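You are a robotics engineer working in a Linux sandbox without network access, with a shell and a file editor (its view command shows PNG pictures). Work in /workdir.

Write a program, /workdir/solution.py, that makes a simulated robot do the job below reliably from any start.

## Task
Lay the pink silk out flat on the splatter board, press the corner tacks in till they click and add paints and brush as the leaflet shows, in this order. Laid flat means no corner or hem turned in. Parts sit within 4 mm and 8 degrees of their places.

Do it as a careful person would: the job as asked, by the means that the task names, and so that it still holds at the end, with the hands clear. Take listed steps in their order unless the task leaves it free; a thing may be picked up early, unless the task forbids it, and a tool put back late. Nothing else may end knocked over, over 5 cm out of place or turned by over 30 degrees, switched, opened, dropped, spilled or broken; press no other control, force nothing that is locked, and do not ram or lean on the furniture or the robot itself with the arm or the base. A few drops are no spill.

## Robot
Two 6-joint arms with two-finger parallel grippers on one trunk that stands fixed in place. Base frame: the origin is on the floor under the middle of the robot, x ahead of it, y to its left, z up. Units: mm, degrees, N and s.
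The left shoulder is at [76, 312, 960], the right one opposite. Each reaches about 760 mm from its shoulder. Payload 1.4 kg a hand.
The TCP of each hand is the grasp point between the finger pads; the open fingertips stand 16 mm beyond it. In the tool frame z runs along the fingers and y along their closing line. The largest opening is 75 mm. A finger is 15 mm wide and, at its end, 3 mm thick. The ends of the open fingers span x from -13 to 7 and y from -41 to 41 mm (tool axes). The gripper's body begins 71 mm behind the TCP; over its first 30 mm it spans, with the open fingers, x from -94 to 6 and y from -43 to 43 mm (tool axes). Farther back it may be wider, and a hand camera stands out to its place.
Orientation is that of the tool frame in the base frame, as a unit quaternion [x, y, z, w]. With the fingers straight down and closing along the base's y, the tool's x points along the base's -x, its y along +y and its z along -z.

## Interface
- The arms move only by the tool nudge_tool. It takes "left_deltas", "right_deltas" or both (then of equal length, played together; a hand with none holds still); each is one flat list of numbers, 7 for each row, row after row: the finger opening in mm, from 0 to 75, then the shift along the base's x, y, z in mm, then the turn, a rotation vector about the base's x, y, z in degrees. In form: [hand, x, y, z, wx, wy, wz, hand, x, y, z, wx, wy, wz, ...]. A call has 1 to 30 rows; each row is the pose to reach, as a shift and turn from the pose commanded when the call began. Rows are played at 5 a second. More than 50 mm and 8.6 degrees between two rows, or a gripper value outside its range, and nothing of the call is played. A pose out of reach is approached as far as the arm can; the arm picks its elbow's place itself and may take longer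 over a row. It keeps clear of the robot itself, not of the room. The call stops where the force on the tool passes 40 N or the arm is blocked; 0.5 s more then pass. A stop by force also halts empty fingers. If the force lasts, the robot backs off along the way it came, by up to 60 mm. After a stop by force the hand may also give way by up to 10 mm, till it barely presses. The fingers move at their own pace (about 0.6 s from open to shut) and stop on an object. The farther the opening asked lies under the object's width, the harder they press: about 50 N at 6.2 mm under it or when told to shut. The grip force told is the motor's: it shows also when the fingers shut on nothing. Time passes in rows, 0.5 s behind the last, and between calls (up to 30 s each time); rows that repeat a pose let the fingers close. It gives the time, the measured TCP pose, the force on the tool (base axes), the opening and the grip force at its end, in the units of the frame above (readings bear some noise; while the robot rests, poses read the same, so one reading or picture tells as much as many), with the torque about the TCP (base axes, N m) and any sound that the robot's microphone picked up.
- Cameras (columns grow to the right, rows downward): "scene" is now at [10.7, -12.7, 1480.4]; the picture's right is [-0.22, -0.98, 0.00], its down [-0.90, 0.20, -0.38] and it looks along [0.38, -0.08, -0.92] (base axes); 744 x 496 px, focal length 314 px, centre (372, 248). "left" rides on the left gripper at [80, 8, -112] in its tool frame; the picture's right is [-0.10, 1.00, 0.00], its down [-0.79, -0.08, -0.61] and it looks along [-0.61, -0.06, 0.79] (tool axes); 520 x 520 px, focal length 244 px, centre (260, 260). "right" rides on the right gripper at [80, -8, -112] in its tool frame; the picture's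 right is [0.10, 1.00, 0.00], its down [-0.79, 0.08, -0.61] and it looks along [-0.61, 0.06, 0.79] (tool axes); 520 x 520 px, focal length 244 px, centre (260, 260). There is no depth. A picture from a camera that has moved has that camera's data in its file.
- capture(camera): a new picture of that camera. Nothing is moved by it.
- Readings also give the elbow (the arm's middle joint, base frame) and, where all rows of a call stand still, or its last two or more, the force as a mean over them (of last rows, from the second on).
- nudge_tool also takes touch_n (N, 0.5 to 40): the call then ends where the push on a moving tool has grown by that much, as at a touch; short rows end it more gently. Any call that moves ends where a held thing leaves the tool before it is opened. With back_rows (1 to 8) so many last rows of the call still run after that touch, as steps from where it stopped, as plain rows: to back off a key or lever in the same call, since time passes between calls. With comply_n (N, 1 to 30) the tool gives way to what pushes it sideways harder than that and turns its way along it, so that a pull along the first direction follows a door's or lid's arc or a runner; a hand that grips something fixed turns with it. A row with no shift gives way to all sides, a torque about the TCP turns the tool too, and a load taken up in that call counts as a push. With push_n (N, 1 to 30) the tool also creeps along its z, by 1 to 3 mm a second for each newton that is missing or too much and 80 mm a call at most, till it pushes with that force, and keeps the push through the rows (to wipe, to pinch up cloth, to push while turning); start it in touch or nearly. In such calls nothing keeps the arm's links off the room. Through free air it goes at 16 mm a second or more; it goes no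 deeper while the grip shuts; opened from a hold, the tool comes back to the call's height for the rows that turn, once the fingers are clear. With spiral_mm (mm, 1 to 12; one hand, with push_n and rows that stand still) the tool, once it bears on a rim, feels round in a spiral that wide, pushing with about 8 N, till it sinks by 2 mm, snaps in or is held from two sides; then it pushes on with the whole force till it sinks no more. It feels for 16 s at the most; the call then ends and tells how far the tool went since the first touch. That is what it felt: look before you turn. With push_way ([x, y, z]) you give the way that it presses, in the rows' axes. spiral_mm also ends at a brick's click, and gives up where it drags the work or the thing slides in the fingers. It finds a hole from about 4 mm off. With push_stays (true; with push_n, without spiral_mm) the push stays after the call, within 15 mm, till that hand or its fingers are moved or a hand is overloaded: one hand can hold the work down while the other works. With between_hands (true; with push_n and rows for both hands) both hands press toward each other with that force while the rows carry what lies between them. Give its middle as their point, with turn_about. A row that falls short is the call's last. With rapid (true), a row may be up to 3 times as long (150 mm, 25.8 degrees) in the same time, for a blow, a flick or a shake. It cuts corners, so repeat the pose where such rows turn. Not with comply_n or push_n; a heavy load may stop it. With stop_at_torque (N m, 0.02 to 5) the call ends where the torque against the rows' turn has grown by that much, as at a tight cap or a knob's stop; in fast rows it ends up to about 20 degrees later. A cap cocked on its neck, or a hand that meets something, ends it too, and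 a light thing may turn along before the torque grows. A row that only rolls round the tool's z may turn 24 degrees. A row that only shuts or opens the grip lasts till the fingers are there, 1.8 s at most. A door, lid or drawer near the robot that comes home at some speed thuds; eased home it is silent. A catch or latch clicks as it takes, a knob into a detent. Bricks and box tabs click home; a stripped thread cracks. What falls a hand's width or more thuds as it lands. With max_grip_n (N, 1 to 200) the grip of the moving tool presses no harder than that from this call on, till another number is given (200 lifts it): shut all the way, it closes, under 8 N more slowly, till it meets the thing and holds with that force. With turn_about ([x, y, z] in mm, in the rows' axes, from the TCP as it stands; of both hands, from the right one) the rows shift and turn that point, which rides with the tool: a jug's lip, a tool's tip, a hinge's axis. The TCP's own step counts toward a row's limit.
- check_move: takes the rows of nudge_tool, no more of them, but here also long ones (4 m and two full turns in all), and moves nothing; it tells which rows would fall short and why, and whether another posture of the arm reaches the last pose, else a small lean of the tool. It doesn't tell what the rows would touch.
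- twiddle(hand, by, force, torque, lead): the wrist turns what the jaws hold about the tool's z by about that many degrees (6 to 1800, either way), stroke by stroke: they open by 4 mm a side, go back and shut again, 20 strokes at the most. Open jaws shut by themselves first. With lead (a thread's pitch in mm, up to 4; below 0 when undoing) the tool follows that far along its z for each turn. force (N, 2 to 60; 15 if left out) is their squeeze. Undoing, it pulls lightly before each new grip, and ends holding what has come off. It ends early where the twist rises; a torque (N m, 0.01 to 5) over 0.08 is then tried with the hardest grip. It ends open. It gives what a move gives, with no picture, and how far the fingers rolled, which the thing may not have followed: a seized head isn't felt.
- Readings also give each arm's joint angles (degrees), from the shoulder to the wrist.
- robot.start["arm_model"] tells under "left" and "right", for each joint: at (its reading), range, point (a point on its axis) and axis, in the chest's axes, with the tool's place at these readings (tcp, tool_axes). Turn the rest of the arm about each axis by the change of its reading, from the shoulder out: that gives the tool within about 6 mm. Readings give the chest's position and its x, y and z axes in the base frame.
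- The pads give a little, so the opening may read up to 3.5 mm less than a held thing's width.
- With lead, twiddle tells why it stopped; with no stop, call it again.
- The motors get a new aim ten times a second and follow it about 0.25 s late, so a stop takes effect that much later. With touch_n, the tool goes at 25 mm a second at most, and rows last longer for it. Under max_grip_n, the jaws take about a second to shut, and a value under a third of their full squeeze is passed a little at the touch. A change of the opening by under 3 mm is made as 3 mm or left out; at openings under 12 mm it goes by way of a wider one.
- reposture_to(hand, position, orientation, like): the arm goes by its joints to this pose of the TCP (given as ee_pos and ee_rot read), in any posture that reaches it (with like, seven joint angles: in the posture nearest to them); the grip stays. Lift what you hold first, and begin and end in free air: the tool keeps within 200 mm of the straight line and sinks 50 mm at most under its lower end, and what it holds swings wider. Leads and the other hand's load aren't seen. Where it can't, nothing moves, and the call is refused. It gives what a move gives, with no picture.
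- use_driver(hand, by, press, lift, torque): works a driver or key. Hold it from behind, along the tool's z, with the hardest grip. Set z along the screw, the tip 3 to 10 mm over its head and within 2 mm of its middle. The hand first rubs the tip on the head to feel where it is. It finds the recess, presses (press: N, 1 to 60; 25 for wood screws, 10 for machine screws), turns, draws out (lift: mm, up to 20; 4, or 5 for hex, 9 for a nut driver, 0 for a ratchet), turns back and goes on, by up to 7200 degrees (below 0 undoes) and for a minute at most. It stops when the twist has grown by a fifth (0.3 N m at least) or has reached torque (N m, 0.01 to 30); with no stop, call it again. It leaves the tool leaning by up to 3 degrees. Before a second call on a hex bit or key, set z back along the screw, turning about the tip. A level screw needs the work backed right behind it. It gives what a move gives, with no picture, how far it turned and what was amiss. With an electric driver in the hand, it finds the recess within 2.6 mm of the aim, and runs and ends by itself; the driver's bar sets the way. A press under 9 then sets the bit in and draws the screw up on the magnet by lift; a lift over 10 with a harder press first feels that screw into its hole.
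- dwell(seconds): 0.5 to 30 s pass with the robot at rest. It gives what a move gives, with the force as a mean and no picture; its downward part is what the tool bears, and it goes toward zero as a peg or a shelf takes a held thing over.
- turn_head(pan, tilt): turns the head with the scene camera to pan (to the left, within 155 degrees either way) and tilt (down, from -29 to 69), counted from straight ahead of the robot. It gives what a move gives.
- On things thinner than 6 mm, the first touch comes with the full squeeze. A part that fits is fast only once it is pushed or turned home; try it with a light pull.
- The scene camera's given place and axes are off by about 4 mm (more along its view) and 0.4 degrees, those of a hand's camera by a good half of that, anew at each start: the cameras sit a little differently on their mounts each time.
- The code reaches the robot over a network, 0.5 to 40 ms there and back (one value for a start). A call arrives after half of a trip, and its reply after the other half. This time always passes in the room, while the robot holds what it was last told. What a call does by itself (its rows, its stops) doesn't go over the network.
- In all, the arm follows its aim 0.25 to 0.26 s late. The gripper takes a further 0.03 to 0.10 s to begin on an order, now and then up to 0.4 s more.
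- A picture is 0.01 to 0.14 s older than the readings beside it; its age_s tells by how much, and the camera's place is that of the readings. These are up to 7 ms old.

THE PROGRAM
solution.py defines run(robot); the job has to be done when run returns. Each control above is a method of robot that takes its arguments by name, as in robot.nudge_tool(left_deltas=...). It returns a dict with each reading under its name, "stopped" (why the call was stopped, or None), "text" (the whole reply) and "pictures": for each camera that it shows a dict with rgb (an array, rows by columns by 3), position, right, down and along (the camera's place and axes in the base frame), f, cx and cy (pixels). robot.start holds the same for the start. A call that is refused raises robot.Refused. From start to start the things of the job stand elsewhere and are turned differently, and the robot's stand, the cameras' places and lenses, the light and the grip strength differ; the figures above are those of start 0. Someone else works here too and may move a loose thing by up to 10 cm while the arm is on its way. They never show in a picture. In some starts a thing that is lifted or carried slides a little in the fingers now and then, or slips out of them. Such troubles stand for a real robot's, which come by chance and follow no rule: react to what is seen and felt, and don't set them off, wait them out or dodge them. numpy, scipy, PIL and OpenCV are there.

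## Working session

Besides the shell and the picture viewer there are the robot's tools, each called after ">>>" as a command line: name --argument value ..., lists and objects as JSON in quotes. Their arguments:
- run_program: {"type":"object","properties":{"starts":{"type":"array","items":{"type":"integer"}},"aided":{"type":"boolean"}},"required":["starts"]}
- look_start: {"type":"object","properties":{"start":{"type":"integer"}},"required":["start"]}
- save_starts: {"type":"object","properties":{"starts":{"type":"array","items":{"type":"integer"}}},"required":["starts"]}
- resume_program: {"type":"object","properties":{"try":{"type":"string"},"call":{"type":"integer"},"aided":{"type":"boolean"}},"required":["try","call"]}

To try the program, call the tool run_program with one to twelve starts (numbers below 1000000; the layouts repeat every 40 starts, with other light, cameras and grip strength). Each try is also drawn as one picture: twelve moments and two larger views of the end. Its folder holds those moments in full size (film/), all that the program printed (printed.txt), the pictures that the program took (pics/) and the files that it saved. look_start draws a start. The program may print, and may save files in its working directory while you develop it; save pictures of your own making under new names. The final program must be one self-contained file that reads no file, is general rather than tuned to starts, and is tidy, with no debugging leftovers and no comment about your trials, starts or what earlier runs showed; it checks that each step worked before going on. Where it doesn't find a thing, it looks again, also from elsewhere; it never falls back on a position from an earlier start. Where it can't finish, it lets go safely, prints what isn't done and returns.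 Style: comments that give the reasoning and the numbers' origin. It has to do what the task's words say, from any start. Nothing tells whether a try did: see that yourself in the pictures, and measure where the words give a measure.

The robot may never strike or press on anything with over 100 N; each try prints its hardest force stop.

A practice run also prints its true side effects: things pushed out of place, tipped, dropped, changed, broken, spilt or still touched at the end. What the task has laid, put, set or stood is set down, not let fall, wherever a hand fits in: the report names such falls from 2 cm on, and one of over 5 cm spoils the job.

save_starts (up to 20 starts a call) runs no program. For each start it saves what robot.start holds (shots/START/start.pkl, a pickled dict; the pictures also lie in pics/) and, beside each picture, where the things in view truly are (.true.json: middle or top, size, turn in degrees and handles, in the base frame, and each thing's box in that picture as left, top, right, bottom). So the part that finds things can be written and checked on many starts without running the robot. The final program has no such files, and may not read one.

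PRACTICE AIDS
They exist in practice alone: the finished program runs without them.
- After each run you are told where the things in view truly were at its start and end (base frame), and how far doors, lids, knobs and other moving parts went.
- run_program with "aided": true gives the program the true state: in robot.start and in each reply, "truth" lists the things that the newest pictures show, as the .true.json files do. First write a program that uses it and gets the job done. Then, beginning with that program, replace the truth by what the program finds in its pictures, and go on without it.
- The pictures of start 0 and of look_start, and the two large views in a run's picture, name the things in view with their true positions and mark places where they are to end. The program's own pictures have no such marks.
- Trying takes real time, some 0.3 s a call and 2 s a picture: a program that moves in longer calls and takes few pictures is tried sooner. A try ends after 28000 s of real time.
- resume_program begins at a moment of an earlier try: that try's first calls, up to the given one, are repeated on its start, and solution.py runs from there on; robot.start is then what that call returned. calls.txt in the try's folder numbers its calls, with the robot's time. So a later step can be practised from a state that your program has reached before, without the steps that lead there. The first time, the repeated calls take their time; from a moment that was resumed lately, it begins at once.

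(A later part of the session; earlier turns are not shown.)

```bash
cd /workdir/dev; cat src/50_room.py src/55_robot.py
```

```text
# ---------------------------------------------------------------- the room

# Joint angles at which an arm waits: drawn in, high, and swung out of the head camera's way.
PARKED = {"left": vec(55, 0, 100, 75, 0, 0), "right": vec(-55, 0, 100, 75, 0, 0)}
# From this far up a hand comes down on a part; it clears the 40 mm pots, and the camera sees the whole part.
HOVER = 50.0
# The spot of the fingers' ends (tool frame) that touches first.
TIP = vec(4, 0, FINGERTIP)
# The edge of the fingers' slide (tool frame) that is lowest when the hand leans back.
SLIDE_EDGE = grid([-94], (-43, 0, 43), [-71])
# The fingers open this much wider than what they take.
GAPE = 19.0
# The leaflet stands 265 mm high on the table.
LEAFLET_TOP = 250.0
# The middle of what the hand leaves free in its camera's picture, in tool axes.
CLEAR_SIGHT = unit(vec(-0.25, 0, 1))
# What setting a part down and taking it again costs, on the scale of Room.costs, where an easy pose has 2.
REGRIP = 6.0
# The joint limits and the balls that stand for the hand have this margin (degrees, mm), to be used as a last resort.
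MARGIN = 3.0
# How far each part sinks into its seat before it bears on it. A tack then goes 1 mm more as it clicks.
SEAT_DEPTH = {TACK: 10.5, POT: 10.5, BRUSH: 29.5}


def joint_line(a, b):
    """Rows from a to b in joint space, eased at both ends and short enough for nudge_tool with friction added."""
    p, R = forward(np.linspace(a, b, 21))
    count = int(20 * max(norm(np.diff(p, axis=0)).max() / 38, norm(rotvec(R[1:] @ inverse(R[:-1]))).max() / 6.3)) + 1
    return a + np.outer(np.r_[np.arange(0.5, count), count] / count, b - a)


def grasps(part):
    """Ways to hold the part, as its poses in the tool frame, each with a cost.

    Leaning forward is cheaper than back, as the part then shows in front of the camera.
    """
    for height, spot, _, leans, cost in part.shape.holds:
        for lean in leans:
            axis = -vec(sin(lean), 0, cos(lean))
            yield part.at(spot - height * axis, axis), cost + abs(lean - 10) / 40 + (lean < 0)


def holding(held, place, spins):
    """Hand poses, spun about the part's axis, that put the held part in this place."""
    R = frame_about(place.axis) @ rot("z", spins) @ frame_about(held.axis).T
    return place.foot - R @ held.foot, R


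def nearest_hold(held, place, R):
    """Of those poses, the one that is turned least from R."""
    axis = R @ held.axis
    R = turn(unit(np.cross(axis, place.axis)) * angle_between(axis, place.axis)) @ R
    return place.foot - R @ held.foot, R


class Room:
    """What stands where, and how the arms get about among it."""

    def __init__(self, arms):
        self.arms = arms
        middle, axes = sum(arm.base for arm in arms) / 2, arms[0].axes
        # The plate that both arms stand on, as the head's and the hands' cameras show it.
        self.plate = Solid(middle + axes @ (-60, 0, -130), (160, 428, 40), axes)
        self.fixtures = [Solid((0, 0, TABLE - 500), (2000, 2000, 500)),
                         Solid((0, (STRIP_END - BOARD_HALF) / 2, -50), (BOARD_HALF, (STRIP_END + BOARD_HALF) / 2, 50))]
        self.holder = Solid(HOLDER - HOLDER_HALF * UP, [HOLDER_HALF] * 3)
        self.block, self.rest, self.loose, self.placed = [], [], [], []
        self.bare = self.to_leaflet = None
        self.tried = []

    def chart(self, views):
        """Find the bare table, the leaflet and the tack block."""
        likeness, seen = WORK_AREA.layers(views, "table")
        on_table = WORK_AREA.points[..., 2] == TABLE
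        bare = (blur((likeness * seen).max(0), 1) > 0.5) & on_table
        self.bare = WORK_AREA.depth(bare)
        # Behind the board, whatever hides a patch of table wider than two pots counts as the leaflet.
        hidden = grow(shrink(~bare & (WORK_AREA.points[..., 0] > BOARD_HALF + 15), 13), 14)
        leaflet = np.any(blobs(hidden, 1500) + [~on_table & bare], 0)
        self.to_leaflet = cv2.distanceTransform(np.uint8(~leaflet), cv2.DIST_L2, 5).clip(0, 200) * WORK_AREA.step
        wood = shrink((WORK_AREA.votes(views, "wood", 18) > 0.4) & on_table, 2)
        for patch in blobs(wood, 400)[:1]:
            corners = WORK_AREA.place(cv2.boxPoints(cv2.minAreaRect(np.float32(pixels_of(grow(patch, 2))))))
            sides = np.diff(corners[:3, :2], axis=0)
            self.block = [Solid((*corners.mean(0)[:2], TABLE), (*norm(sides) / 2, 18), rot("z", bearing(sides[0])))]

    def note_rest(self, brush):
        """A brush that lies well off the table is on its rest, whose notches hold it 33 and 117 mm from its end."""
        if not self.rest and brush.centre[2] > ground(brush.centre) + 10:
            axes = rot("z", bearing(brush.axis))
            self.rest = [Solid((*(brush.foot + along * brush.axis)[:2], TABLE), half, axes)
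                         for along, half in ((33, (6, 15, 15)), (117, (6, 15, 15)), (75, (50, 16, 4)))]

    def is_wedged(self, part):
        """Whether a tack sticks in the block's wood. In its holes, 28 mm off the middle each way, it stands loose."""
        return any(abs(abs((part.foot - block.centre) @ block.axes)[:2] - 28).max() > 6
                   for block in self.block if part.axis[2] > 0.95 and block.distance(vec(*part.foot[:2], TABLE)) < -8)

    def nearer(self, part):
        return min(self.arms, key=lambda arm: norm(arm.base - part.centre))

    def other(self, arm):
        return self.arms[arm is self.arms[0]]

    def mask(self, view, own=None):
        """Tell the view what the robot itself hides, and what else may stand before a part."""
        uv = np.dstack(np.indices(view.free.shape)[::-1])
        hidden = np.any([(self.plate.distance(view.on_level(uv, level)) < 6) & (view.p[2] > level)
                         for level in self.plate.centre[2] + self.plate.half[2] * vec(-1, 0, 1)], 0)
        rays = np.float32(view.rays(uv))
        for arm in self.arms:
            if arm is not own:
                (centres,), radii = arm.balls(arm.q[None], arm.width)
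                for offset, radius in zip(np.float32(centres - view.p), radii + 2):
                    hidden |= rays @ offset > np.sqrt(max(offset @ offset - radius ** 2, 0))
        view.free[hidden] = 0
        view.solids = self.fixtures + [self.holder] + self.block

    def clearance(self, arm, q, opening, ignore=None, held=None, alone=False):
        """At n joint readings: mm left to the table and board, and mm left to everything else.

        With `alone`, the other arm is left out, as it will make way.
        """
        centres, radii = arm.balls(q, opening)
        if held:
            p, R = arm.pose(q)
            along = held.foot + np.outer(np.linspace(0.1, 0.9, 7) * held.shape.length, held.axis)
            centres = np.concatenate([centres, p[:, None] + along @ inverse(R)], 1)
            radii = np.r_[radii, [held.shape.radius] * len(along)]
        below = np.min([(solid.distance(centres) - radii).min(1) for solid in self.fixtures], 0)
        pixels = np.clip(WORK_AREA.pixel(centres), 0, vec(*self.to_leaflet.shape[::-1]) - 1)
        gaps = [np.maximum(sample(self.to_leaflet, pixels), centres[..., 2] - LEAFLET_TOP)]
        middle = centres.mean((0, 1))
        extent = norm(centres - middle).max() + 100
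        parts = [part.solid() for part in self.loose + self.placed if part is not ignore]
        gaps += [solid.distance(centres) for solid in [self.plate, self.holder] + self.block + self.rest + parts
                 if solid.distance(middle) < extent]
        if not alone:
            gaps.append(self.other(arm).distance(centres))
        return below, np.minimum((np.min(gaps, 0) - radii).min(1), arm.guard_gap(q, opening))

    def route(self, arm, goal, ignore=None):
        """Joint rows to the goal: straight if that is clear, else by the shortest detour that is."""
        def vias(q):
            p, R = arm.pose(q)
            drawn_in = np.r_[q[0], PARKED[arm.name][1:5], q[5]]
            shifted = arm.joints(p + np.array([(0, 0, 50), (0, 0, 120), (70, 0, 40), (-70, 0, 40)]), R[None])
            return [q, *shifted[joint_room(shifted) > 0], *(q + share * (drawn_in - q) for share in (0.25, 0.5, 1))]

        def gap(path):
            return np.min(self.clearance(arm, path, max(arm.width, arm.opening), ignore, arm.held))

        # Moving fast, the hand strays by up to 10 mm; where an end of the way is tighter, that has to do.
        enough, best = min(18.0, gap(np.array([arm.q, goal])) - 2), (-np.inf, None)
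        ways = [np.array([arm.q, a, b, goal]) for a in vias(arm.q) for b in vias(goal)]
        for way in sorted(ways, key=lambda way: norm(np.diff(way, axis=0)).sum()):
            path = np.vstack([joint_line(a, b) for a, b in zip(way, way[1:]) if norm(a - b) > 0] + [goal])
            best = max(best, (gap(path), path), key=lambda entry: entry[0])
            if best[0] >= enough:
                break
        if best[0] < min(enough, 5):
            raise Trouble(f"no clear way for the {arm.name} arm")
        return best[1]

    def costs(self, arm, p, R, opening, ignore=None, alone=True):
        """How awkward each hand pose is, with the way down to it; infinite if it can't be had."""
        q = arm.joints(p + away(R) * vec(0, HOVER / 2, HOVER)[:, None, None], R)
        room = joint_room(q).min(0)
        cost, fits = np.full(len(p), np.inf), room > -MARGIN
        if fits.any():
            q = q[:, fits]
            gaps = np.reshape(self.clearance(arm, q.reshape(-1, 6), opening, ignore, alone=alone), (2, 3, -1)).min(1)
            left = np.vstack([room[fits], gaps]).T
            tight = ((12, 6, 30) / (np.maximum(left, 0) + (2, 2, 1))).sum(1) + 40 * np.maximum(1 - left.min(1), 0)
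            twist = (q[0, :, 4] / 60) ** 2 + (q[0, :, 5] / 110) ** 2
            # With the elbow under 35 degrees, a millimetre outward swings it so far that the hand bobs up and down.
            stretch = (np.maximum(45 - q[..., 2].min(0), 0) / 3) ** 2
            strain = 5 * arm.overstrain(q).max(0)
            cost[fits] = np.where(left.min(1) > -MARGIN, tight + twist + stretch + strain, np.inf)
        return cost

    def handiest(self, arm, spots, R=None, opening=0, alone=True):
        """Cost and axes of the least awkward way, of these or of all, to have the fingertips at the spots."""
        if R is None:
            R = tool(*grid(np.arange(-90, 91, 30) + bearing(spots[0] - arm.base), np.arange(5, 60, 9)).T)
        cost = sum(self.costs(arm, spot + 8 * UP - R @ TIP, R, opening, alone=alone) for spot in spots)
        # The more the fingers lean, the more they skid as they press.
        cost = cost + (angle_between(R[:, :, 2], -UP) / 20) ** 2
        return cost.min(), R[cost.argmin()]

    def best_pose(self, arm, held, place, ignore=None, ask=False):
        """The least awkward hand pose that has the held part in this place: cost, position, axes.

        With `ask` the hand is about to go there.
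        """
        p, R = holding(held, place, np.arange(0, 360, 5 if ask else 10))
        cost = self.costs(arm, p, R, held.girth + GAPE, ignore)
        if held.shape is TACK and ground(place.foot) == 0:
            # The robot's guard goes by the command, which lies far beyond the hand while it presses with 24 N.
            q = arm.joints(p, R)
            cost += np.clip(3 - arm.guard_gap(q - 24 * levers(q) @ UP / STIFFNESS, held.girth), 0, 40) / 3
        if ground(place.foot) == 0:
            # The slide must not come down on the board before the part is home. A grip that is 5 degrees off
            # lowers it by 10 mm, and the wrist that bends as a tack is pressed by as much again.
            slide, wanted = p[:, None] + SLIDE_EDGE @ inverse(R), 20 if held.shape is TACK else 10
            cost += 3 * np.maximum(wanted - (slide[..., 2] - ground(slide)).min(1), 0)
        # The robot's guard is known only to within 5 mm, so it has the last word.
        while ask and cost.min() < np.inf and arm.objection(p[cost.argmin()], R[cost.argmin()]):
            cost[cost.argmin()] = np.inf
        return cost.min(), p[cost.argmin()], R[cost.argmin()]

    def stopovers(self, part, arm):
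        """Places where this arm could set the part down on its way, to change hands or grip."""
        spots = WORK_AREA.points[::4, ::4].reshape(-1, 3)
        # With its fingers straight down, a hand reaches the table from about 200 to 490 mm off its arm's base.
        spots = spots[abs(norm((spots - arm.base)[:, :2]) - 345) < 145]

        def roomiest(axis, count):
            place = part.resting(0 * UP, axis, TABLE)
            along = np.linspace(-0.5, 0.5, 9)
            points = spots[:, None] + np.outer(along * part.shape.length, axis)
            free = np.min([sample(self.bare, WORK_AREA.pixel(points))] +
                          [other.solid().distance(points + 20 * UP) for other in self.loose], 0) - part.shape.radius
            # Its middle needs room for the fingers, its ends only for themselves.
            free = np.where(free.min(1) > 5, (free + 60 * abs(along)).min(1), 0)
            for _ in range(count):
                if free.max() > 12:
                    spot = spots[free.argmax()]
                    free[norm(spots - spot) < 70] = 0
                    yield place.at(place.foot + (*spot[:2], 0), axis)

        if part.shape is POT:
            # One that lies with its lid away from the robot has to be turned round before a hand can set it up.
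            ways = range(0, 360, 45) if part.axis[2] < 0.5 else ()
            return [*roomiest(UP, 8), *(place for way in ways for place in roomiest(heading(way), 2))]
        if part.shape is BRUSH:
            return [place for way in range(0, 360, 30) for place in roomiest(heading(way), 2)]
        # A tack stands safely in an empty hole or leans on the table. One that has fallen over may only get as far
        # up as 55 degrees, from where it tips back onto its pin; one that stands on its head is first laid down.
        holes = [part.at(hole - SEAT_DEPTH[TACK] * UP) for hole in HOLES.values()
                 if all(norm(hole - other.centre) > 45 for other in self.loose + self.placed)]
        tilt = TACK_TILTS[0] if part.axis[2] > 0.5 else 55 if part.axis[2] > -0.8 else TACK_TILTS[1]
        return holes + [place for way in range(0, 360, 60)
                        for place in roomiest(sin(tilt) * heading(way) + cos(tilt) * UP, 3)]

    def plan(self, part, goal):
        """The least awkward way to get the part to the goal: its cost, and arm, grasp and end of its first leg."""
        def failures(arm, held):
            """What has been tried on this part in vain costs more each time, so that the next go is another."""
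            return sum(2 + 6 * (angle_between(held.axis, grasp.axis) < 17) for hand, grasp, centre in self.tried
                       if hand is arm and norm(centre - part.centre) < 25)

        arms, holds, handy = zip(*[(arm, held, (cost + failures(arm, held)) / 2)
                                   for arm in self.arms for held, cost in grasps(part)])

        def rate(place, so_far, lift=0.0):
            place = place.at(place.foot + lift * UP, place.axis)
            return np.array([cost + self.best_pose(arm, held, place, part)[0] if cost < np.inf else cost
                             for arm, held, cost in zip(arms, holds, so_far)])

        take, put = rate(part, handy), rate(goal, handy)
        if self.is_wedged(part):
            # The nearer hand is better kept free to hold the block down.
            take += [3 * REGRIP * (arm is self.nearer(part)) for arm in arms]
        options = [(take + put, goal)]
        for hand in self.arms if (take + put).min() > 3 * REGRIP else []:
            own = np.where([arm is hand for arm in arms], take, np.inf)
            for stop in self.stopovers(part, hand) if own.min() < np.inf else []:
                # Leaning fingers meet the table just before the thin brush does, which is near enough to let it go.
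                first = rate(stop, own, 2.5 * (part.shape is BRUSH))
                if first.min() < np.inf:
                    # Where the goal is still out of reach from there, a further stopover may lead on.
                    options.append((first + REGRIP + min(rate(stop, put).min(), 200), stop))
        costs, place = min(options, key=lambda option: option[0].min())
        return costs.min(), arms[costs.argmin()], holds[costs.argmin()], place

    def viewpoints(self, arm, aim, distance, yaw=0, lean=10, roll=0):
        """Joint angles from which the hand's camera sees the aim; first those about as far off and turned as wished."""
        toward = bearing(aim - arm.base)
        choices = grid(np.arange(-90, 91, 15) + toward, np.arange(-34, 76, 8), np.arange(-60, 61, 30) + roll,
                       (0, 80, 160))
        R, farther = tool(*choices.T[:3]), choices[:, 3]
        sight = apply(R, CLEAR_SIGHT)
        q = arm.joints(aim - R @ arm.mount - (distance + farther)[:, None] * sight, R)
        cost = norm(rotvec(R @ tool(toward + yaw, lean, roll).T)) + 100 / (abs(joint_room(q)) + 1) + farther / 6
        # A line of sight that grazes the robot's plate loses the near side of the table behind it.
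        passing = self.plate.distance(aim - vec(110, 130, 150)[:, None, None] * sight).min(0)
        cost += 1.5 * np.maximum(70 - passing, 0) + 10 * arm.overstrain(q)
        q = q[np.argsort(cost)]
        q = q[joint_room(q) > 2][:600]
        # Looking needs no tight spots.
        q = q[np.min(self.clearance(arm, q, WIDE_OPEN), 0) > 35] if len(q) else q
        holder = self.other(arm)
        if len(q) and holder.held:
            # The hand that is watched will go down, and its command as far again when it presses.
            centres, radii = arm.balls(q, WIDE_OPEN)
            q = q[np.min([holder.distance(centres + depth * UP) - radii for depth in (HOVER, 2 * HOVER)], (0, 2)) > 30]
        if len(q) and holder.held:
            # The line of sight to the part should clear that hand, its wrist and the board by 12 degrees.
            foot, along = holder.held.moved(*holder.pose()).foot, np.arange(45, 240, 15)[:, None]
            ways = unit(arm.camera(q, arm.slack, arm.errors)[0] - foot)
            gaps = np.minimum(holder.distance(foot + along[..., None] * ways), along * ways[:, 2])
            q = q[np.argsort(-np.minimum(atan2(gaps, along).min(0), 12), kind="stable")]
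        return q

# --------------------------------------------------------------- the robot

# Views of the board with the joints well spread, to fit an arm's errors: aim, distance, yaw, lean, roll.
CALIBRATION = (((-20, 60), 290, 0, 5, 0), ((0, 120), 260, 25, 20, -40), ((-40, 0), 240, -30, 15, 50),
               ((20, 60), 250, 0, 40, 0), ((-60, 100), 240, -60, 25, 20), ((-60, -40), 240, 60, 25, -20))


class Robot:
    """Both arms and the head, looking and moving about the room."""

    def __init__(self, robot):
        self.link = Link(robot)
        self.left, self.right = self.arms = [Arm(self.link, name) for name in HANDS]
        self.head = self.head_gain = self.room = None

    def find_board(self):
        for arm in self.arms:
            arm.follow(joint_line(arm.q, PARKED[arm.name]))
        for pan, tilt in ((0, 58), (-20, 52), (20, 52)):
            self.link.call("turn_head", pan=pan, tilt=tilt)
            view = View(self.link.picture("scene"))
            p, R = view.p, view.R
            origin, axes = search_board(view)
            view.p, view.R = axes.T @ (p - origin), axes.T @ R
            if track_board(view, np.diag([40, 40, 30, 0.3, 0.3, 4.0]) ** 2):
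                break
        else:
            raise Trouble("the splatter board is not to be seen")
        self.head = (view.p, view.R)
        axes = rot("z", rotvec(view.R @ R.T)[2])
        for arm in self.arms:
            arm.base, arm.axes = view.p + axes @ (arm.base - p), axes
        self.room = Room(self.arms)
        self.room.chart([self.overview()])

    def calibrate(self, arm):
        for aim, distance, yaw, lean, roll in CALIBRATION:
            self.look_at(arm, vec(*aim, 0), distance, arm.side * yaw, lean, arm.side * roll)
        if len(arm.sightings) < 3:
            raise Trouble(f"the {arm.name} hand's camera does not find the board")
        arm.calibrated = True

    def overview(self):
        view = View(self.link.picture("scene"), *self.head)
        self.room.mask(view)
        view.balance(self.head_gain)
        self.head_gain = view.gain
        return view

    def look(self, arm):
        parts = self.room.loose + self.room.placed + [a.held.moved(*a.pose()) for a in self.arms if a.held]
        view = arm.look([self.room.holder.corners()] + [part.solid().corners() for part in parts])
        self.room.mask(view, arm)
        return view

    def look_at(self, arm, aim, distance, *posture):
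        """A list with the view, or an empty one if the hand can't get there."""
        arm.opening = WIDE_OPEN
        for q in self.room.viewpoints(arm, aim, distance, *posture)[:60:20]:
            with suppress(Trouble):
                self.travel(arm, q)
                return [self.look(arm)]
        return []

    def travel(self, arm, q, ignore=None):
        for _ in range(2):
            if arm.follow(self.room.route(arm, q, ignore)):
                return
        raise Trouble(f"the {arm.name} arm was stopped on its way")

    def press_on(self, arm, spot, R, opening, force):
        """Set the fingertips down on this spot and bear on it with so many newtons."""
        p, arm.opening = spot - R @ TIP, opening
        self.travel(arm, arm.joints(p + HOVER * UP, R))
        self.look(arm)  # tells the arm where exactly it is
        arm.move(p + 8 * UP, R, step=15)
        arm.settle(p + 5 * UP, R, 1.5)
        arm.touching, arm.push = True, -force * UP
        arm.move(p + UP, R, step=1.5)

    def ease(self, arm):
        """Take the push off without moving the part."""
        p, R = arm.pose()
        # The readings sink by 0.15 mm for each newton while the hand stays where it is.
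        rows, arm.push = np.tile(arm.joints(p - 0.15 * arm.push, R), (2 + int(norm(arm.push) / 4), 1)), 0 * UP
        arm.follow(rows)

    def lift(self, arm):
        """Take the hand off what it touches."""
        self.ease(arm)
        arm.move(arm.pose()[0] + 15 * UP, step=6)
        arm.touching = False
        # Drawing back a little as it rises keeps a stretched arm within its reach.
        back = heading(bearing(arm.base - arm.pose()[0])) * (arm.q[2] < 50)
        arm.move(arm.pose()[0] + 35 * UP + 12 * back)

    def withdraw(self):
        """After a mishap: open the empty hands that are down at the work and lift them off it."""
        for arm in self.arms:
            with suppress(Trouble):
                if arm.pose()[0][2] < 100 and not arm.held:
                    self.ease(arm)
                    arm.grip(min(arm.width + GAPE, WIDE_OPEN))
                    self.lift(arm)

    def park(self, arm):
        if abs(arm.q - PARKED[arm.name]).max() > 3:
            self.travel(arm, PARKED[arm.name])
```

```bash
cd /workdir/dev; cat src/70_assembly.py src/80_job.py
```

```text
# ------------------------------------------------- tacks, paints and brush

# Places that between them show the table beside the wooden strip, and others for the rest of the work area.
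SURVEY = ((-130, 290), (-120, 450), (30, 450), (180, 370), (40, 300))
WIDER_SURVEY = ((-100, 140), (80, 120), (80, -90), (-80, -90))
# Newtons on a tack, step by step, so that it gets no more than it needs. Push fits take up to about 25,
# and the joints' friction swallows up to 10 more.
PRESSES = (8, 12, 15, 18, 21, 24, 27, 30, 33, 36)
# Newtons on the tack block and on a tack that is wedged in it. Half of the first would tip the block.
HOLD_DOWN, PULL = 24.0, 8.0
# Twice round a circle of 1 mm radius, from its middle and back there.
STIRRING = heading(np.arange(0, 721, 45)) * np.minimum(np.hanning(17) * 3, 1)[:, None]
# If a part misses its seat twice, the pictures put it a little off. Then the aim goes round, a seat's play away.
AIMS = np.vstack([np.zeros((2, 3)), 2.5 * heading(vec(0, 120, 240, 60, 180, 300))])
# A part that has slid in the fingers may read this much off its width, as a tack's neck is thinner than its head.
SLID = 7.0
# So many goes at one seat are enough to try both hands and several grasps.
ROUNDS = 8
# Within each step of the leaflet, the far seats come first, so that no hand has to reach over what is done.
GOALS = ([Part(TACK, "teal", HOLES[k] - SEAT_DEPTH[TACK] * UP) for k in ((1, -1), (-1, -1), (1, 1), (-1, 1))] +
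         [Part(POT, colour, well - SEAT_DEPTH[POT] * UP) for colour, well in reversed(WELLS.items())] +
         [Part(BRUSH, "white", HOLDER - SEAT_DEPTH[BRUSH] * UP)])


def without_ring(goal, view):
    """A pot's ring has its colour and might pass for its outline."""
    view = copy(view)
    view.free = view.free.copy()
    if goal.shape is POT:
        view.hide(WELLS[goal.colour] + RING * heading(np.arange(0, 360, 15)), 1)
    return view


def is_seated(goal, views):
    """Whether the views show the part in its seat, within the task's 4 mm and 8 degrees."""
    # From straight above, nothing of a pot shows outside its ring; with the ring in sight, the fit has to be better.
    for least, shown in ((PLAIN, [without_ring(goal, view) for view in views]), (CLEAR, views)):
        seen = goal.fit(shown, 3, 4, (5, 3, 2))
        log("seated", seen)
        if seen.quality > least and norm(seen.centre - goal.centre) < 4 and angle_between(seen.axis, UP) < 8:
            return True
    return False


class Assembly:
    """Finding the small parts and putting them in their seats."""

    def __init__(self, robot):
        self.robot, self.room = robot, robot.room
        self.surveys = 0
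        self.taken = None  # the part that was last picked up, as it lay, and the axes of the hand that took it

    def survey(self):
        """Look over the table and note all loose parts. Later surveys look from other sides, and on the board too."""
        robot, room = self.robot, self.room
        twist = (0, 30, -30)[self.surveys % 3]
        for arm in robot.arms:
            robot.park(arm)
        views = [robot.overview()]
        for aim in WIDER_SURVEY if self.surveys else ():
            views += robot.look_at(robot.right, vec(*aim, 0), 280, twist, 10, twist)
        robot.park(robot.right)
        for aim in SURVEY:
            views += robot.look_at(robot.left, vec(*aim, TABLE), 260, twist, 5, twist)
        room.chart(views)
        known = room.loose + room.placed
        for goal in room.placed + self.missing()[:1] if self.surveys else ():
            if goal not in room.placed or not is_seated(goal, views):
                views += self.check_seat(goal)
        self.surveys += 1
        kinds = [(TACK, "teal"), (BRUSH, "white")] + [(POT, colour) for colour in WELLS]
        found = [part for shape, colour in kinds for part in self.loose_parts(views, shape, colour)]
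        # What does not show at all may still be where it was, so the arms keep clear of that place.
        names = [part.name for part in found]
        room.loose = found + [copy(part) for part in known if part.name not in names and not self.is_placed(part)]
        for part in found:
            log("found", part)
            if part.shape is BRUSH:
                room.note_rest(part)

    def close_views(self, part):
        """Views from two sides, by the nearer hand."""
        robot = self.robot
        arm = self.room.nearer(part)
        robot.park(self.room.other(arm))
        return [view for side in (-40, 40) for view in robot.look_at(arm, part.centre, 230, side, 10)]

    def check_seat(self, goal):
        """Settle from close by whether a seat has its part. Gives the views."""
        views, placed = self.close_views(goal), self.room.placed
        seated = is_seated(goal, views)
        if goal in placed and views and not seated:
            placed.remove(goal)
            self.room.loose.append(goal)
        # No picture tells whether a tack has clicked.
        elif goal not in placed and seated and goal.shape is not TACK:
            placed.append(goal)
        log("seat checked", goal.name, len(views), seated)
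        return views

    def is_placed(self, part):
        # Seen from one side only, a seated tack may be put 30 mm off along the line of sight.
        return any(norm(part.centre - done.centre) < (36 if part.name == done.name else 25)
                   for done in self.room.placed)

    def loose_parts(self, views, shape, colour):
        return [part for part in find_parts(views, shape, colour) if not self.is_placed(part)] if views else []

    def examine(self, part):
        """Look at a loose part closely and bring its place up to date."""
        views = self.close_views(part)
        found = self.loose_parts(views, part.shape, part.colour)
        if all(norm(other.centre - part.centre) > 30 for other in found):
            # A search from scratch can miss a part that lies oddly. Its last known pose is a better first guess.
            again = part.fit(views, 5, 8, (5, 3, 2))
            if again.quality > CLEAR:
                found.append(again)
        seen = min(found, default=None, key=lambda other: norm(other.centre - part.centre))
        log("examined", len(views), seen, seen and seen.centre - part.centre)
        others = [other for other in self.room.loose if other is not part and other.name == part.name]
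        if not seen or any(norm(seen.centre - other.centre) < 30 for other in others):
            raise Trouble(f"the {part.name} is no longer where it was")
        if seen.shape is POT and seen.axis[2] < 0.25:
            seen = max(seen, seen.at(2 * seen.centre - seen.foot, -seen.axis), key=lambda pot: pot.seam(views))
        part.foot, part.axis = seen.foot, seen.axis

    def check_grip(self, arm, held, slack=SLID):
        # The pads give, so the opening reads about 1.5 mm under the part's width.
        if arm.width < 3 or abs(arm.width + 1.5 - held.girth) > slack:
            raise Trouble(f"the {held.name} is not properly in the fingers")

    def pick(self, arm, part, held):
        robot, room = self.robot, self.room
        robot.park(room.other(arm))
        p, R = self.pose_for(arm, held, part)
        arm.opening = held.girth + GAPE
        robot.travel(arm, arm.joints(p + HOVER * away(R), R))
        # Two looks on the way down: the part may have been moved, and the last millimetre counts.
        for height, within in ((HOVER, 3), (22, 1)):
            arm.settle(p + height * away(R), R, within)
            view = robot.look(arm)
            for other in room.loose + room.placed:
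                if norm(other.centre - view.p) < norm(part.centre - view.p) - 20:
                    view.hide(np.vstack(other.pieces), 3)
            if view.sees(np.vstack(part.pieces)).mean() < 0.2:
                continue  # a pot or the robot's plate is in the way; the grip will tell
            seen = part.fit([view], (8, 8, 1), 2 if part.shape is TACK else (0.5, 0.5, 2))
            log("before pick", seen, seen.foot - part.foot)
            if seen.quality < PLAIN - 0.1:  # so close and aslant, glints take more of the silhouette
                raise Trouble(f"the {part.name} is no longer where it was")
            # One picture tells the way to a part well, but a pixel of its width is 3 mm of its distance.
            ray = unit(seen.centre - view.p)
            farther = ray @ (seen.centre - part.centre)
            part.foot, part.axis = seen.foot + ray * (np.clip(farther, -2, 2) - farther), seen.axis
            p, R = nearest_hold(held, part, R)
        arm.move(p, R, step=8)
        arm.settle(p, R, 1)
        wedged = room.is_wedged(part) and self.hold_block(room.other(arm), part)
        arm.grip(0)
        log("gripped", arm.width, arm.pose()[0] - p, part)
        self.check_grip(arm, held, 4.0)
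        room.loose.remove(part)
        arm.held, self.taken = part.seen_from(*arm.pose()), (part, R)
        if wedged:
            self.work_loose(arm)
        else:
            # Straight up until a pin is out of its hole, or the brush out of its notches.
            arm.move(p + 16 * UP, R, step=6)
        arm.move(p + HOVER * away(R), R, step=15)
        self.check_grip(arm, arm.held)

    def hold_block(self, arm, part):
        """The light block would come up with a tack that sticks in it. True if this hand now holds it down."""
        (block,) = self.room.block
        spots = block.centre + grid(*[np.linspace(-0.75, 0.75, 7)] * 2, [1]) * block.half @ block.axes.T
        # Held between the tack and its own middle, the block does not tip.
        for spot in sorted(spots, key=lambda spot: norm(spot - (block.centre + part.foot) / 2)):
            cost, R = self.room.handiest(arm, [spot], alone=False)
            if cost < 5 * REGRIP:
                log("hold block", spot, cost, angle_between(R[:, 2], -UP), (part.foot - block.centre) @ block.axes)
                self.robot.press_on(arm, spot, R, 0, HOLD_DOWN)
                return True
        return False

    def work_loose(self, arm):
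        """Stir the held tack under a pull till the block lets it go, and take the other hand off that."""
        robot, (p, R), rise = self.robot, arm.pose(), 0.0
        arm.touching = True
        # The head creeps in the fingers as the pin does in the wood, so after 18 mm it is gripped anew.
        for radius in np.minimum(np.linspace(2.5, 6, 45), 3.5):
            arm.push = PULL * UP
            arm.follow(arm.joints(p + rise * UP + radius * STIRRING, R))
            rise = arm.pose()[0][2] - p[2]
            log("rise", rise, arm.force, arm.held.moved(*arm.pose()))
            if rise > 18:
                break
        robot.ease(arm)
        # Once the pin is out, the soft arm springs up by 25 mm or more.
        if rise < 25:
            self.release(arm)
        robot.lift(self.room.other(arm))
        robot.park(self.room.other(arm))
        arm.touching = False
        if not arm.held:
            raise Trouble("the tack sticks in its block")

    def pose_for(self, arm, held, place):
        cost, p, R = self.room.best_pose(arm, held, place, ignore=place, ask=True)
        if cost == np.inf:
            raise Trouble(f"the {arm.name} hand has no room to handle the {held.name}")
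        return p, R

    def sight_held(self, arm, goal, watcher):
        """Measure how the part sits in the fingers. Its own hand's camera can't tell depth; the watcher's can."""
        self.check_grip(arm, arm.held)
        views = [without_ring(goal, self.robot.look(hand)) for hand in (arm, watcher) if hand]
        seen = arm.held.moved(*arm.pose()).fit_in_hand(views)
        log("held", seen, arm.width, len(views))
        if seen.quality > PLAIN:
            arm.held = seen.seen_from(*arm.pose())

    def set_down(self, arm, p, R):
        """Go down to this pose and 4 mm on, so that the part surely bears. False if it is held up on the way."""
        arm.touching, arm.push = True, 0 * UP
        arm.follow(arm.line(p - 4 * UP, R, step=3))
        log("set down", arm.pose()[0] - p, arm.force, arm.held.moved(*arm.pose()))
        return arm.pose()[0][2] - p[2] < 5

    def lower(self, arm, goal, depth):
        """Let the part down into a seat of this depth. False if it is held up on the way."""
        p, R = nearest_hold(arm.held, goal, arm.pose()[1])
        if not depth:
            return self.set_down(arm, p, R)
        for height in (7, 3):
            arm.move(p + (depth + height) * UP, R, step=3)
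        arm.settle(vec(*p[:2], arm.pose()[0][2] - 0.5), R, 1.5)
        arm.touching = True
        # The arm gives about 1 mm to the newton, so stages of 8 mm press on a rim only lightly.
        for height in np.linspace(depth, 0, int(depth / 8) + 2)[1:]:
            arm.push = -2 * UP
            arm.follow(arm.line(p + height * UP, R, step=3))  # a stop at the touch is no mishap
            for radius in (2, 3.5, 0):
                lag = arm.pose()[0][2] - p[2] - height
                if lag < 3:
                    break
                if not radius:
                    return False
                # Friction can hold it on the seat's bevel; stirring lets it slide in.
                log("stir", height, lag, arm.held.moved(*arm.pose()))
                arm.push = -4 * UP
                arm.follow(arm.joints(p + (height + lag - 3) * UP + radius * STIRRING, R))
                arm.follow(arm.line(p + height * UP, R, step=3))
        log("down", arm.pose()[0] - p, arm.force, arm.held.moved(*arm.pose()))
        return True

    def place(self, arm, goal):
        """Carry the held part to a seat or stopover and set it down, still holding it. Gives the hand that watches."""
        robot, room = self.robot, self.room
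        mouth = HOLDER[2] if norm((goal.foot - HOLDER)[:2]) < 5 else ground(goal.foot)
        depth = max(mouth - goal.foot[2], 0)
        above = goal.at(goal.foot + depth * UP, goal.axis)
        p, R = nearest_hold(arm.held, above, self.pose_for(arm, arm.held, goal)[1])
        robot.travel(arm, arm.joints(p + (HOVER - depth) * UP, R))
        self.check_grip(arm, arm.held)
        watcher = room.other(arm)
        if not robot.look_at(watcher, above.foot + 25 * UP, 240, 0, 45):
            watcher = None
        self.sight_held(arm, goal, watcher)
        for aim in AIMS:
            p, R = nearest_hold(arm.held, above, R)
            # Setting the part upright swings the arm, maybe too near the watcher to go down and press.
            if watcher and "other arm" in arm.objection(p - 30 * UP, R):
                robot.park(watcher)
                watcher = None
            arm.move(p + 12 * UP, R, step=10)
            arm.touching = False
            self.sight_held(arm, goal, watcher)
            p, R = nearest_hold(arm.held, above, R)
            arm.move(p + aim + 5 * UP, R, step=4)
            arm.settle(p + aim + 2 * UP, R)
            if self.lower(arm, goal.at(goal.foot + aim, goal.axis), depth):
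                self.check_grip(arm, arm.held)
                return watcher
            arm.push = 0 * UP
        arm.move(p + 12 * UP, R, step=10)
        raise Trouble(f"the {goal.name} does not go into its seat")

    def press_home(self, arm, clicks):
        """Press the held tack, harder and harder, until more than so many clicks have been heard."""
        (x, y, _), R = arm.pose()
        for force in PRESSES:
            arm.push = -force * UP
            whole = arm.follow(np.tile(arm.joints(vec(x, y, arm.pose()[0][2] - 1), R), (3, 1)))
            if arm.link.clicks > clicks or not whole:
                break
        log("pressed", force, arm.force, arm.link.clicks > clicks, arm.held.moved(*arm.pose()))

    def release(self, arm):
        self.robot.ease(arm)
        p, R = arm.pose()
        arm.grip(arm.held.girth + GAPE)
        # The fingers slip off a standing brush sideways, and off anything else upward.
        out = -R[:, 2] if arm.held.shape is BRUSH else away(R)
        arm.held = None
        arm.move(p + 25 * out, R, step=10)
        arm.touching = False
        arm.move(p + HOVER * out, R)

    def bring(self, goal):
        """One go at getting such a part into its seat, by way of stopovers if need be."""
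        robot, room = self.robot, self.room
        parts = [part for part in room.loose if part.name == goal.name]
        if not parts:
            raise Trouble(f"no loose {goal.name} is to be seen")
        # One that lies on the seat has to be used, or it would be in the way.
        parts = [part for part in parts if norm(part.centre - goal.centre) < 45] or parts
        parts = [part for part in parts if not part.stuck] or parts
        part = parts[0] if len(parts) == 1 else min(parts, key=lambda one: room.plan(one, goal)[0] - 10 * one.quality)
        for _ in range(4):
            self.examine(part)
            if part.stuck:
                # It is left alone: it would come free with a jerk, far harder than the 100 N that are allowed.
                raise Stuck(f"the {part.name} is stuck in the table")
            cost, arm, held, place = room.plan(part, goal)
            log("plan", cost, arm.name, atan2(-held.axis[0], -held.axis[2]), place.centre, place.axis)
            if cost == np.inf:
                break
            room.tried.append((arm, held, part.centre))
            self.pick(arm, part, held)
            clicks = robot.link.clicks
            watcher = self.place(arm, place)
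            if place is goal and goal.shape is TACK:
                self.press_home(arm, clicks)
            self.release(arm)
            part = place.at(place.foot, place.axis)
            room.loose.append(part)
            if place is goal:
                home = goal.shape is not TACK or robot.link.clicks > clicks
                if not home or not is_seated(goal, [robot.look(hand) for hand in (arm, watcher) if hand]):
                    raise Trouble(f"the {goal.name} is not home in its seat")
                room.loose.remove(part)
                return
        raise Trouble(f"no hand can take the {goal.name} to its place")

    def put_back(self, arm):
        """Set the held part down where it was taken, or, if it is a tack that stood upright, on a free spot."""
        robot, room, (part, R) = self.robot, self.room, self.taken
        if part.shape is TACK and part.axis[2] > 0.95:
            # Set down on its point, it may go into the table and stick there. Leaning on its disc, it doesn't.
            poses = [room.best_pose(arm, arm.held, stop) + (stop,)
                     for stop in room.stopovers(part, arm) if stop.axis[2] < 0.95]
            _, _, R, part = min(poses + [(10 * REGRIP, None, R, part)], key=lambda pose: pose[0])
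        p, R = nearest_hold(arm.held, part, R)
        if norm(arm.pose()[0] - p) > HOVER + 5 or part is not self.taken[0]:
            robot.lift(arm)
            robot.park(room.other(arm))
            robot.travel(arm, arm.joints(p + HOVER * away(R), R))
        arm.move(p + 16 * UP, R, step=15)
        self.set_down(arm, p, R)
        self.release(arm)
        room.loose.append(part)

    def recover(self):
        """Get the hands empty and clear."""
        for arm in self.robot.arms:
            if arm.held and arm.width > 3:
                self.put_back(arm)
            arm.held = None
        self.robot.withdraw()

    def missing(self):
        return [goal for goal in GOALS if goal not in self.room.placed]

    def assemble(self, laying):
        """Seat the parts in turn. A last survey has to show that they and the silk are all still in place."""
        rounds, troubles = [], [Trouble("a part does not stay in its seat")]
        # A part that is stuck gets a second look, to be sure; more goes would not free it.
        while rounds.count(len(self.missing())) < ROUNDS and sum(isinstance(one, Stuck) for one in troubles) < 2:
            rounds.append(len(self.missing()))
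            try:
                self.recover()
                self.survey()
                laying.keep()
                if not self.missing():
                    return
                for goal in self.missing():
                    self.bring(goal)
                    self.room.placed.append(goal)
            except Trouble as trouble:
                log("TROUBLE", trouble)
                troubles.append(trouble)
        self.recover()
        raise troubles[-1]


# ------------------------------------------------------------------ the job

def run(robot):
    robot, assembly = Robot(robot), None
    try:
        robot.find_board()
        for arm in robot.arms:
            robot.calibrate(arm)
            robot.park(arm)
        laying = Laying(robot)
        laying.lay()
        assembly = Assembly(robot)
        log("snap", assembly)
        assembly.assemble(laying)
        print("The splatter board is set up.")
    except Trouble as trouble:
        undone = [goal.name for goal in assembly.missing()] if assembly else ["silk", "tacks", "paints", "brush"]
        print(f"Stopped, as {trouble}. Not done: {', '.join(undone) or 'the last check'}.")
    for arm in robot.arms if robot.room else ():
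        with suppress(Trouble):
            robot.park(arm)
```

```bash
cd /workdir/dev; cat t_head.py; cat t_mc.py | head -60; cat ed.py
```

```text
"""tacks standing on their heads"""
from t_mc import *
def case3(k,v,seed):
    rng=np.random.default_rng(seed*100+k+555);room=make(k,v)
    parts=[p for p in room.loose if p.shape is TACK];part=parts[rng.integers(len(parts))];room.loose.remove(part)
    for _ in range(500):
        c=part.centre+heading(rng.uniform(0,360))*rng.uniform(30,100)
        if k==1 and seed==0:c=vec(257,404,0)
        new=part.resting(c,-UP,ground(c));pts=np.vstack(new.pieces+[new.foot,new.centre])
        if k==1 and seed==0:break
        if np.ptp(ground(pts))==0 and pts[:,0].min()>-205 and pts[:,1].max()<525 and sample(room.to_leaflet,WORK_AREA.pixel(pts)).min()>5 and min(o.distance(pts).min() for o in room.block+room.rest+[room.holder]+[p.solid() for p in room.loose])>4 and not(ground(c)==0 and c[1]>150):break
    else:return None
    room.placed=GOALS[:3];room.loose=[p for p in room.loose if p.shape is not TACK]+[new]
    rebare(room);return room,new,GOALS[3]
for k,v in rec.scenes(range(int(sys.argv[1]),40,2)):
    x=case3(k,v,0)
    if x:
        room,part,goal=x;t0=time.time()
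        print(k,(part.centre+rec.LAY[k][0]).round(),chain(*x),f'{time.time()-t0:.0f}s',flush=True)
from t_plan import *
def case(k,v,seed):
    rng=np.random.default_rng(seed*100+k);room=make(k,v)
    kind=[TACK,TACK,POT,BRUSH,TACK][seed%5]
    parts=[p for p in room.loose if p.shape is kind];part=parts[rng.integers(len(parts))];room.loose.remove(part)
    for _ in range(500):
        c=part.centre+heading(rng.uniform(0,360))*rng.uniform(30,100)
        tilt={TACK:rng.choice([35,35,113]),POT:rng.choice([0,0,90]),BRUSH:90}[kind]
        way=rng.uniform(0,360) if kind is not BRUSH else bearing(part.axis)+rng.uniform(-40,40)
        new=part.resting(c,sin(tilt)*heading(way)+cos(tilt)*UP,ground(c));pts=np.vstack(new.pieces+[new.foot,new.centre])
        if np.ptp(ground(pts))==0 and pts[:,0].min()>-205 and pts[:,1].max()<525 and sample(room.to_leaflet,WORK_AREA.pixel(pts)).min()>5 and min(o.distance(pts).min() for o in room.block+room.rest+[room.holder]+[p.solid() for p in room.loose])>4 and not(ground(c)==0 and c[1]>150):break
    else:return None
    g=[i for i,goal in enumerate(GOALS) if goal.name==new.name][-1]
    room.placed=GOALS[:g];room.loose=[p for p in room.loose if p.name not in [q.name for q in room.placed]]+[new]
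    rebare(room);return room,new,GOALS[g]
def chain(room,part,goal):
    s='';c0=None
    for leg in range(4):
        c,arm,held,to=room.plan(part,goal);c0=c0 or c
        if c==np.inf:return 'FAIL'+s
        s+=f' {arm.name[0]}{atan2(-held.axis[0],-held.axis[2]):.0f}'+'D'*(held.girth==37.4)+f'({c:.0f})'
        room.loose.remove(part);part=to;room.loose.append(part)
        if to is goal:return ('ok  ' if c0<60 else 'hard')+s
    return 'LONG'+s
if __name__=='__main__':
  for k,v in rec.scenes(range(int(sys.argv[1]),40,2)):
    for seed in range(int(sys.argv[2]),int(sys.argv[3])):
        x=case(k,v,seed)
        if x:
            room,part,goal=x
            print(k,seed,part.name,(part.centre+rec.LAY[k][0]).round(),f'{angle_between(part.axis,UP):.0f}@{bearing(part.axis):.0f}',chain(*x),flush=True)
"""tiny edit helpers: F('40').sub(a,b).between(a,b,new).save()"""
import glob
class F:
    def __init__(s,k):s.p=glob.glob(f'/workdir/dev/src/{k}*.py')[0];s.s=open(s.p).read()
    def sub(s,a,b):
        assert a in s.s,('missing',a[:60]);s.s=s.s.replace(a,b);return s.save()
    def between(s,a,b,new):
        i=s.s.index(a);j=s.s.index(b,i) if b else len(s.s);s.s=s.s[:i]+new+s.s[j:];return s.save()
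    def save(s):open(s.p,'w').write(s.s);return s
```

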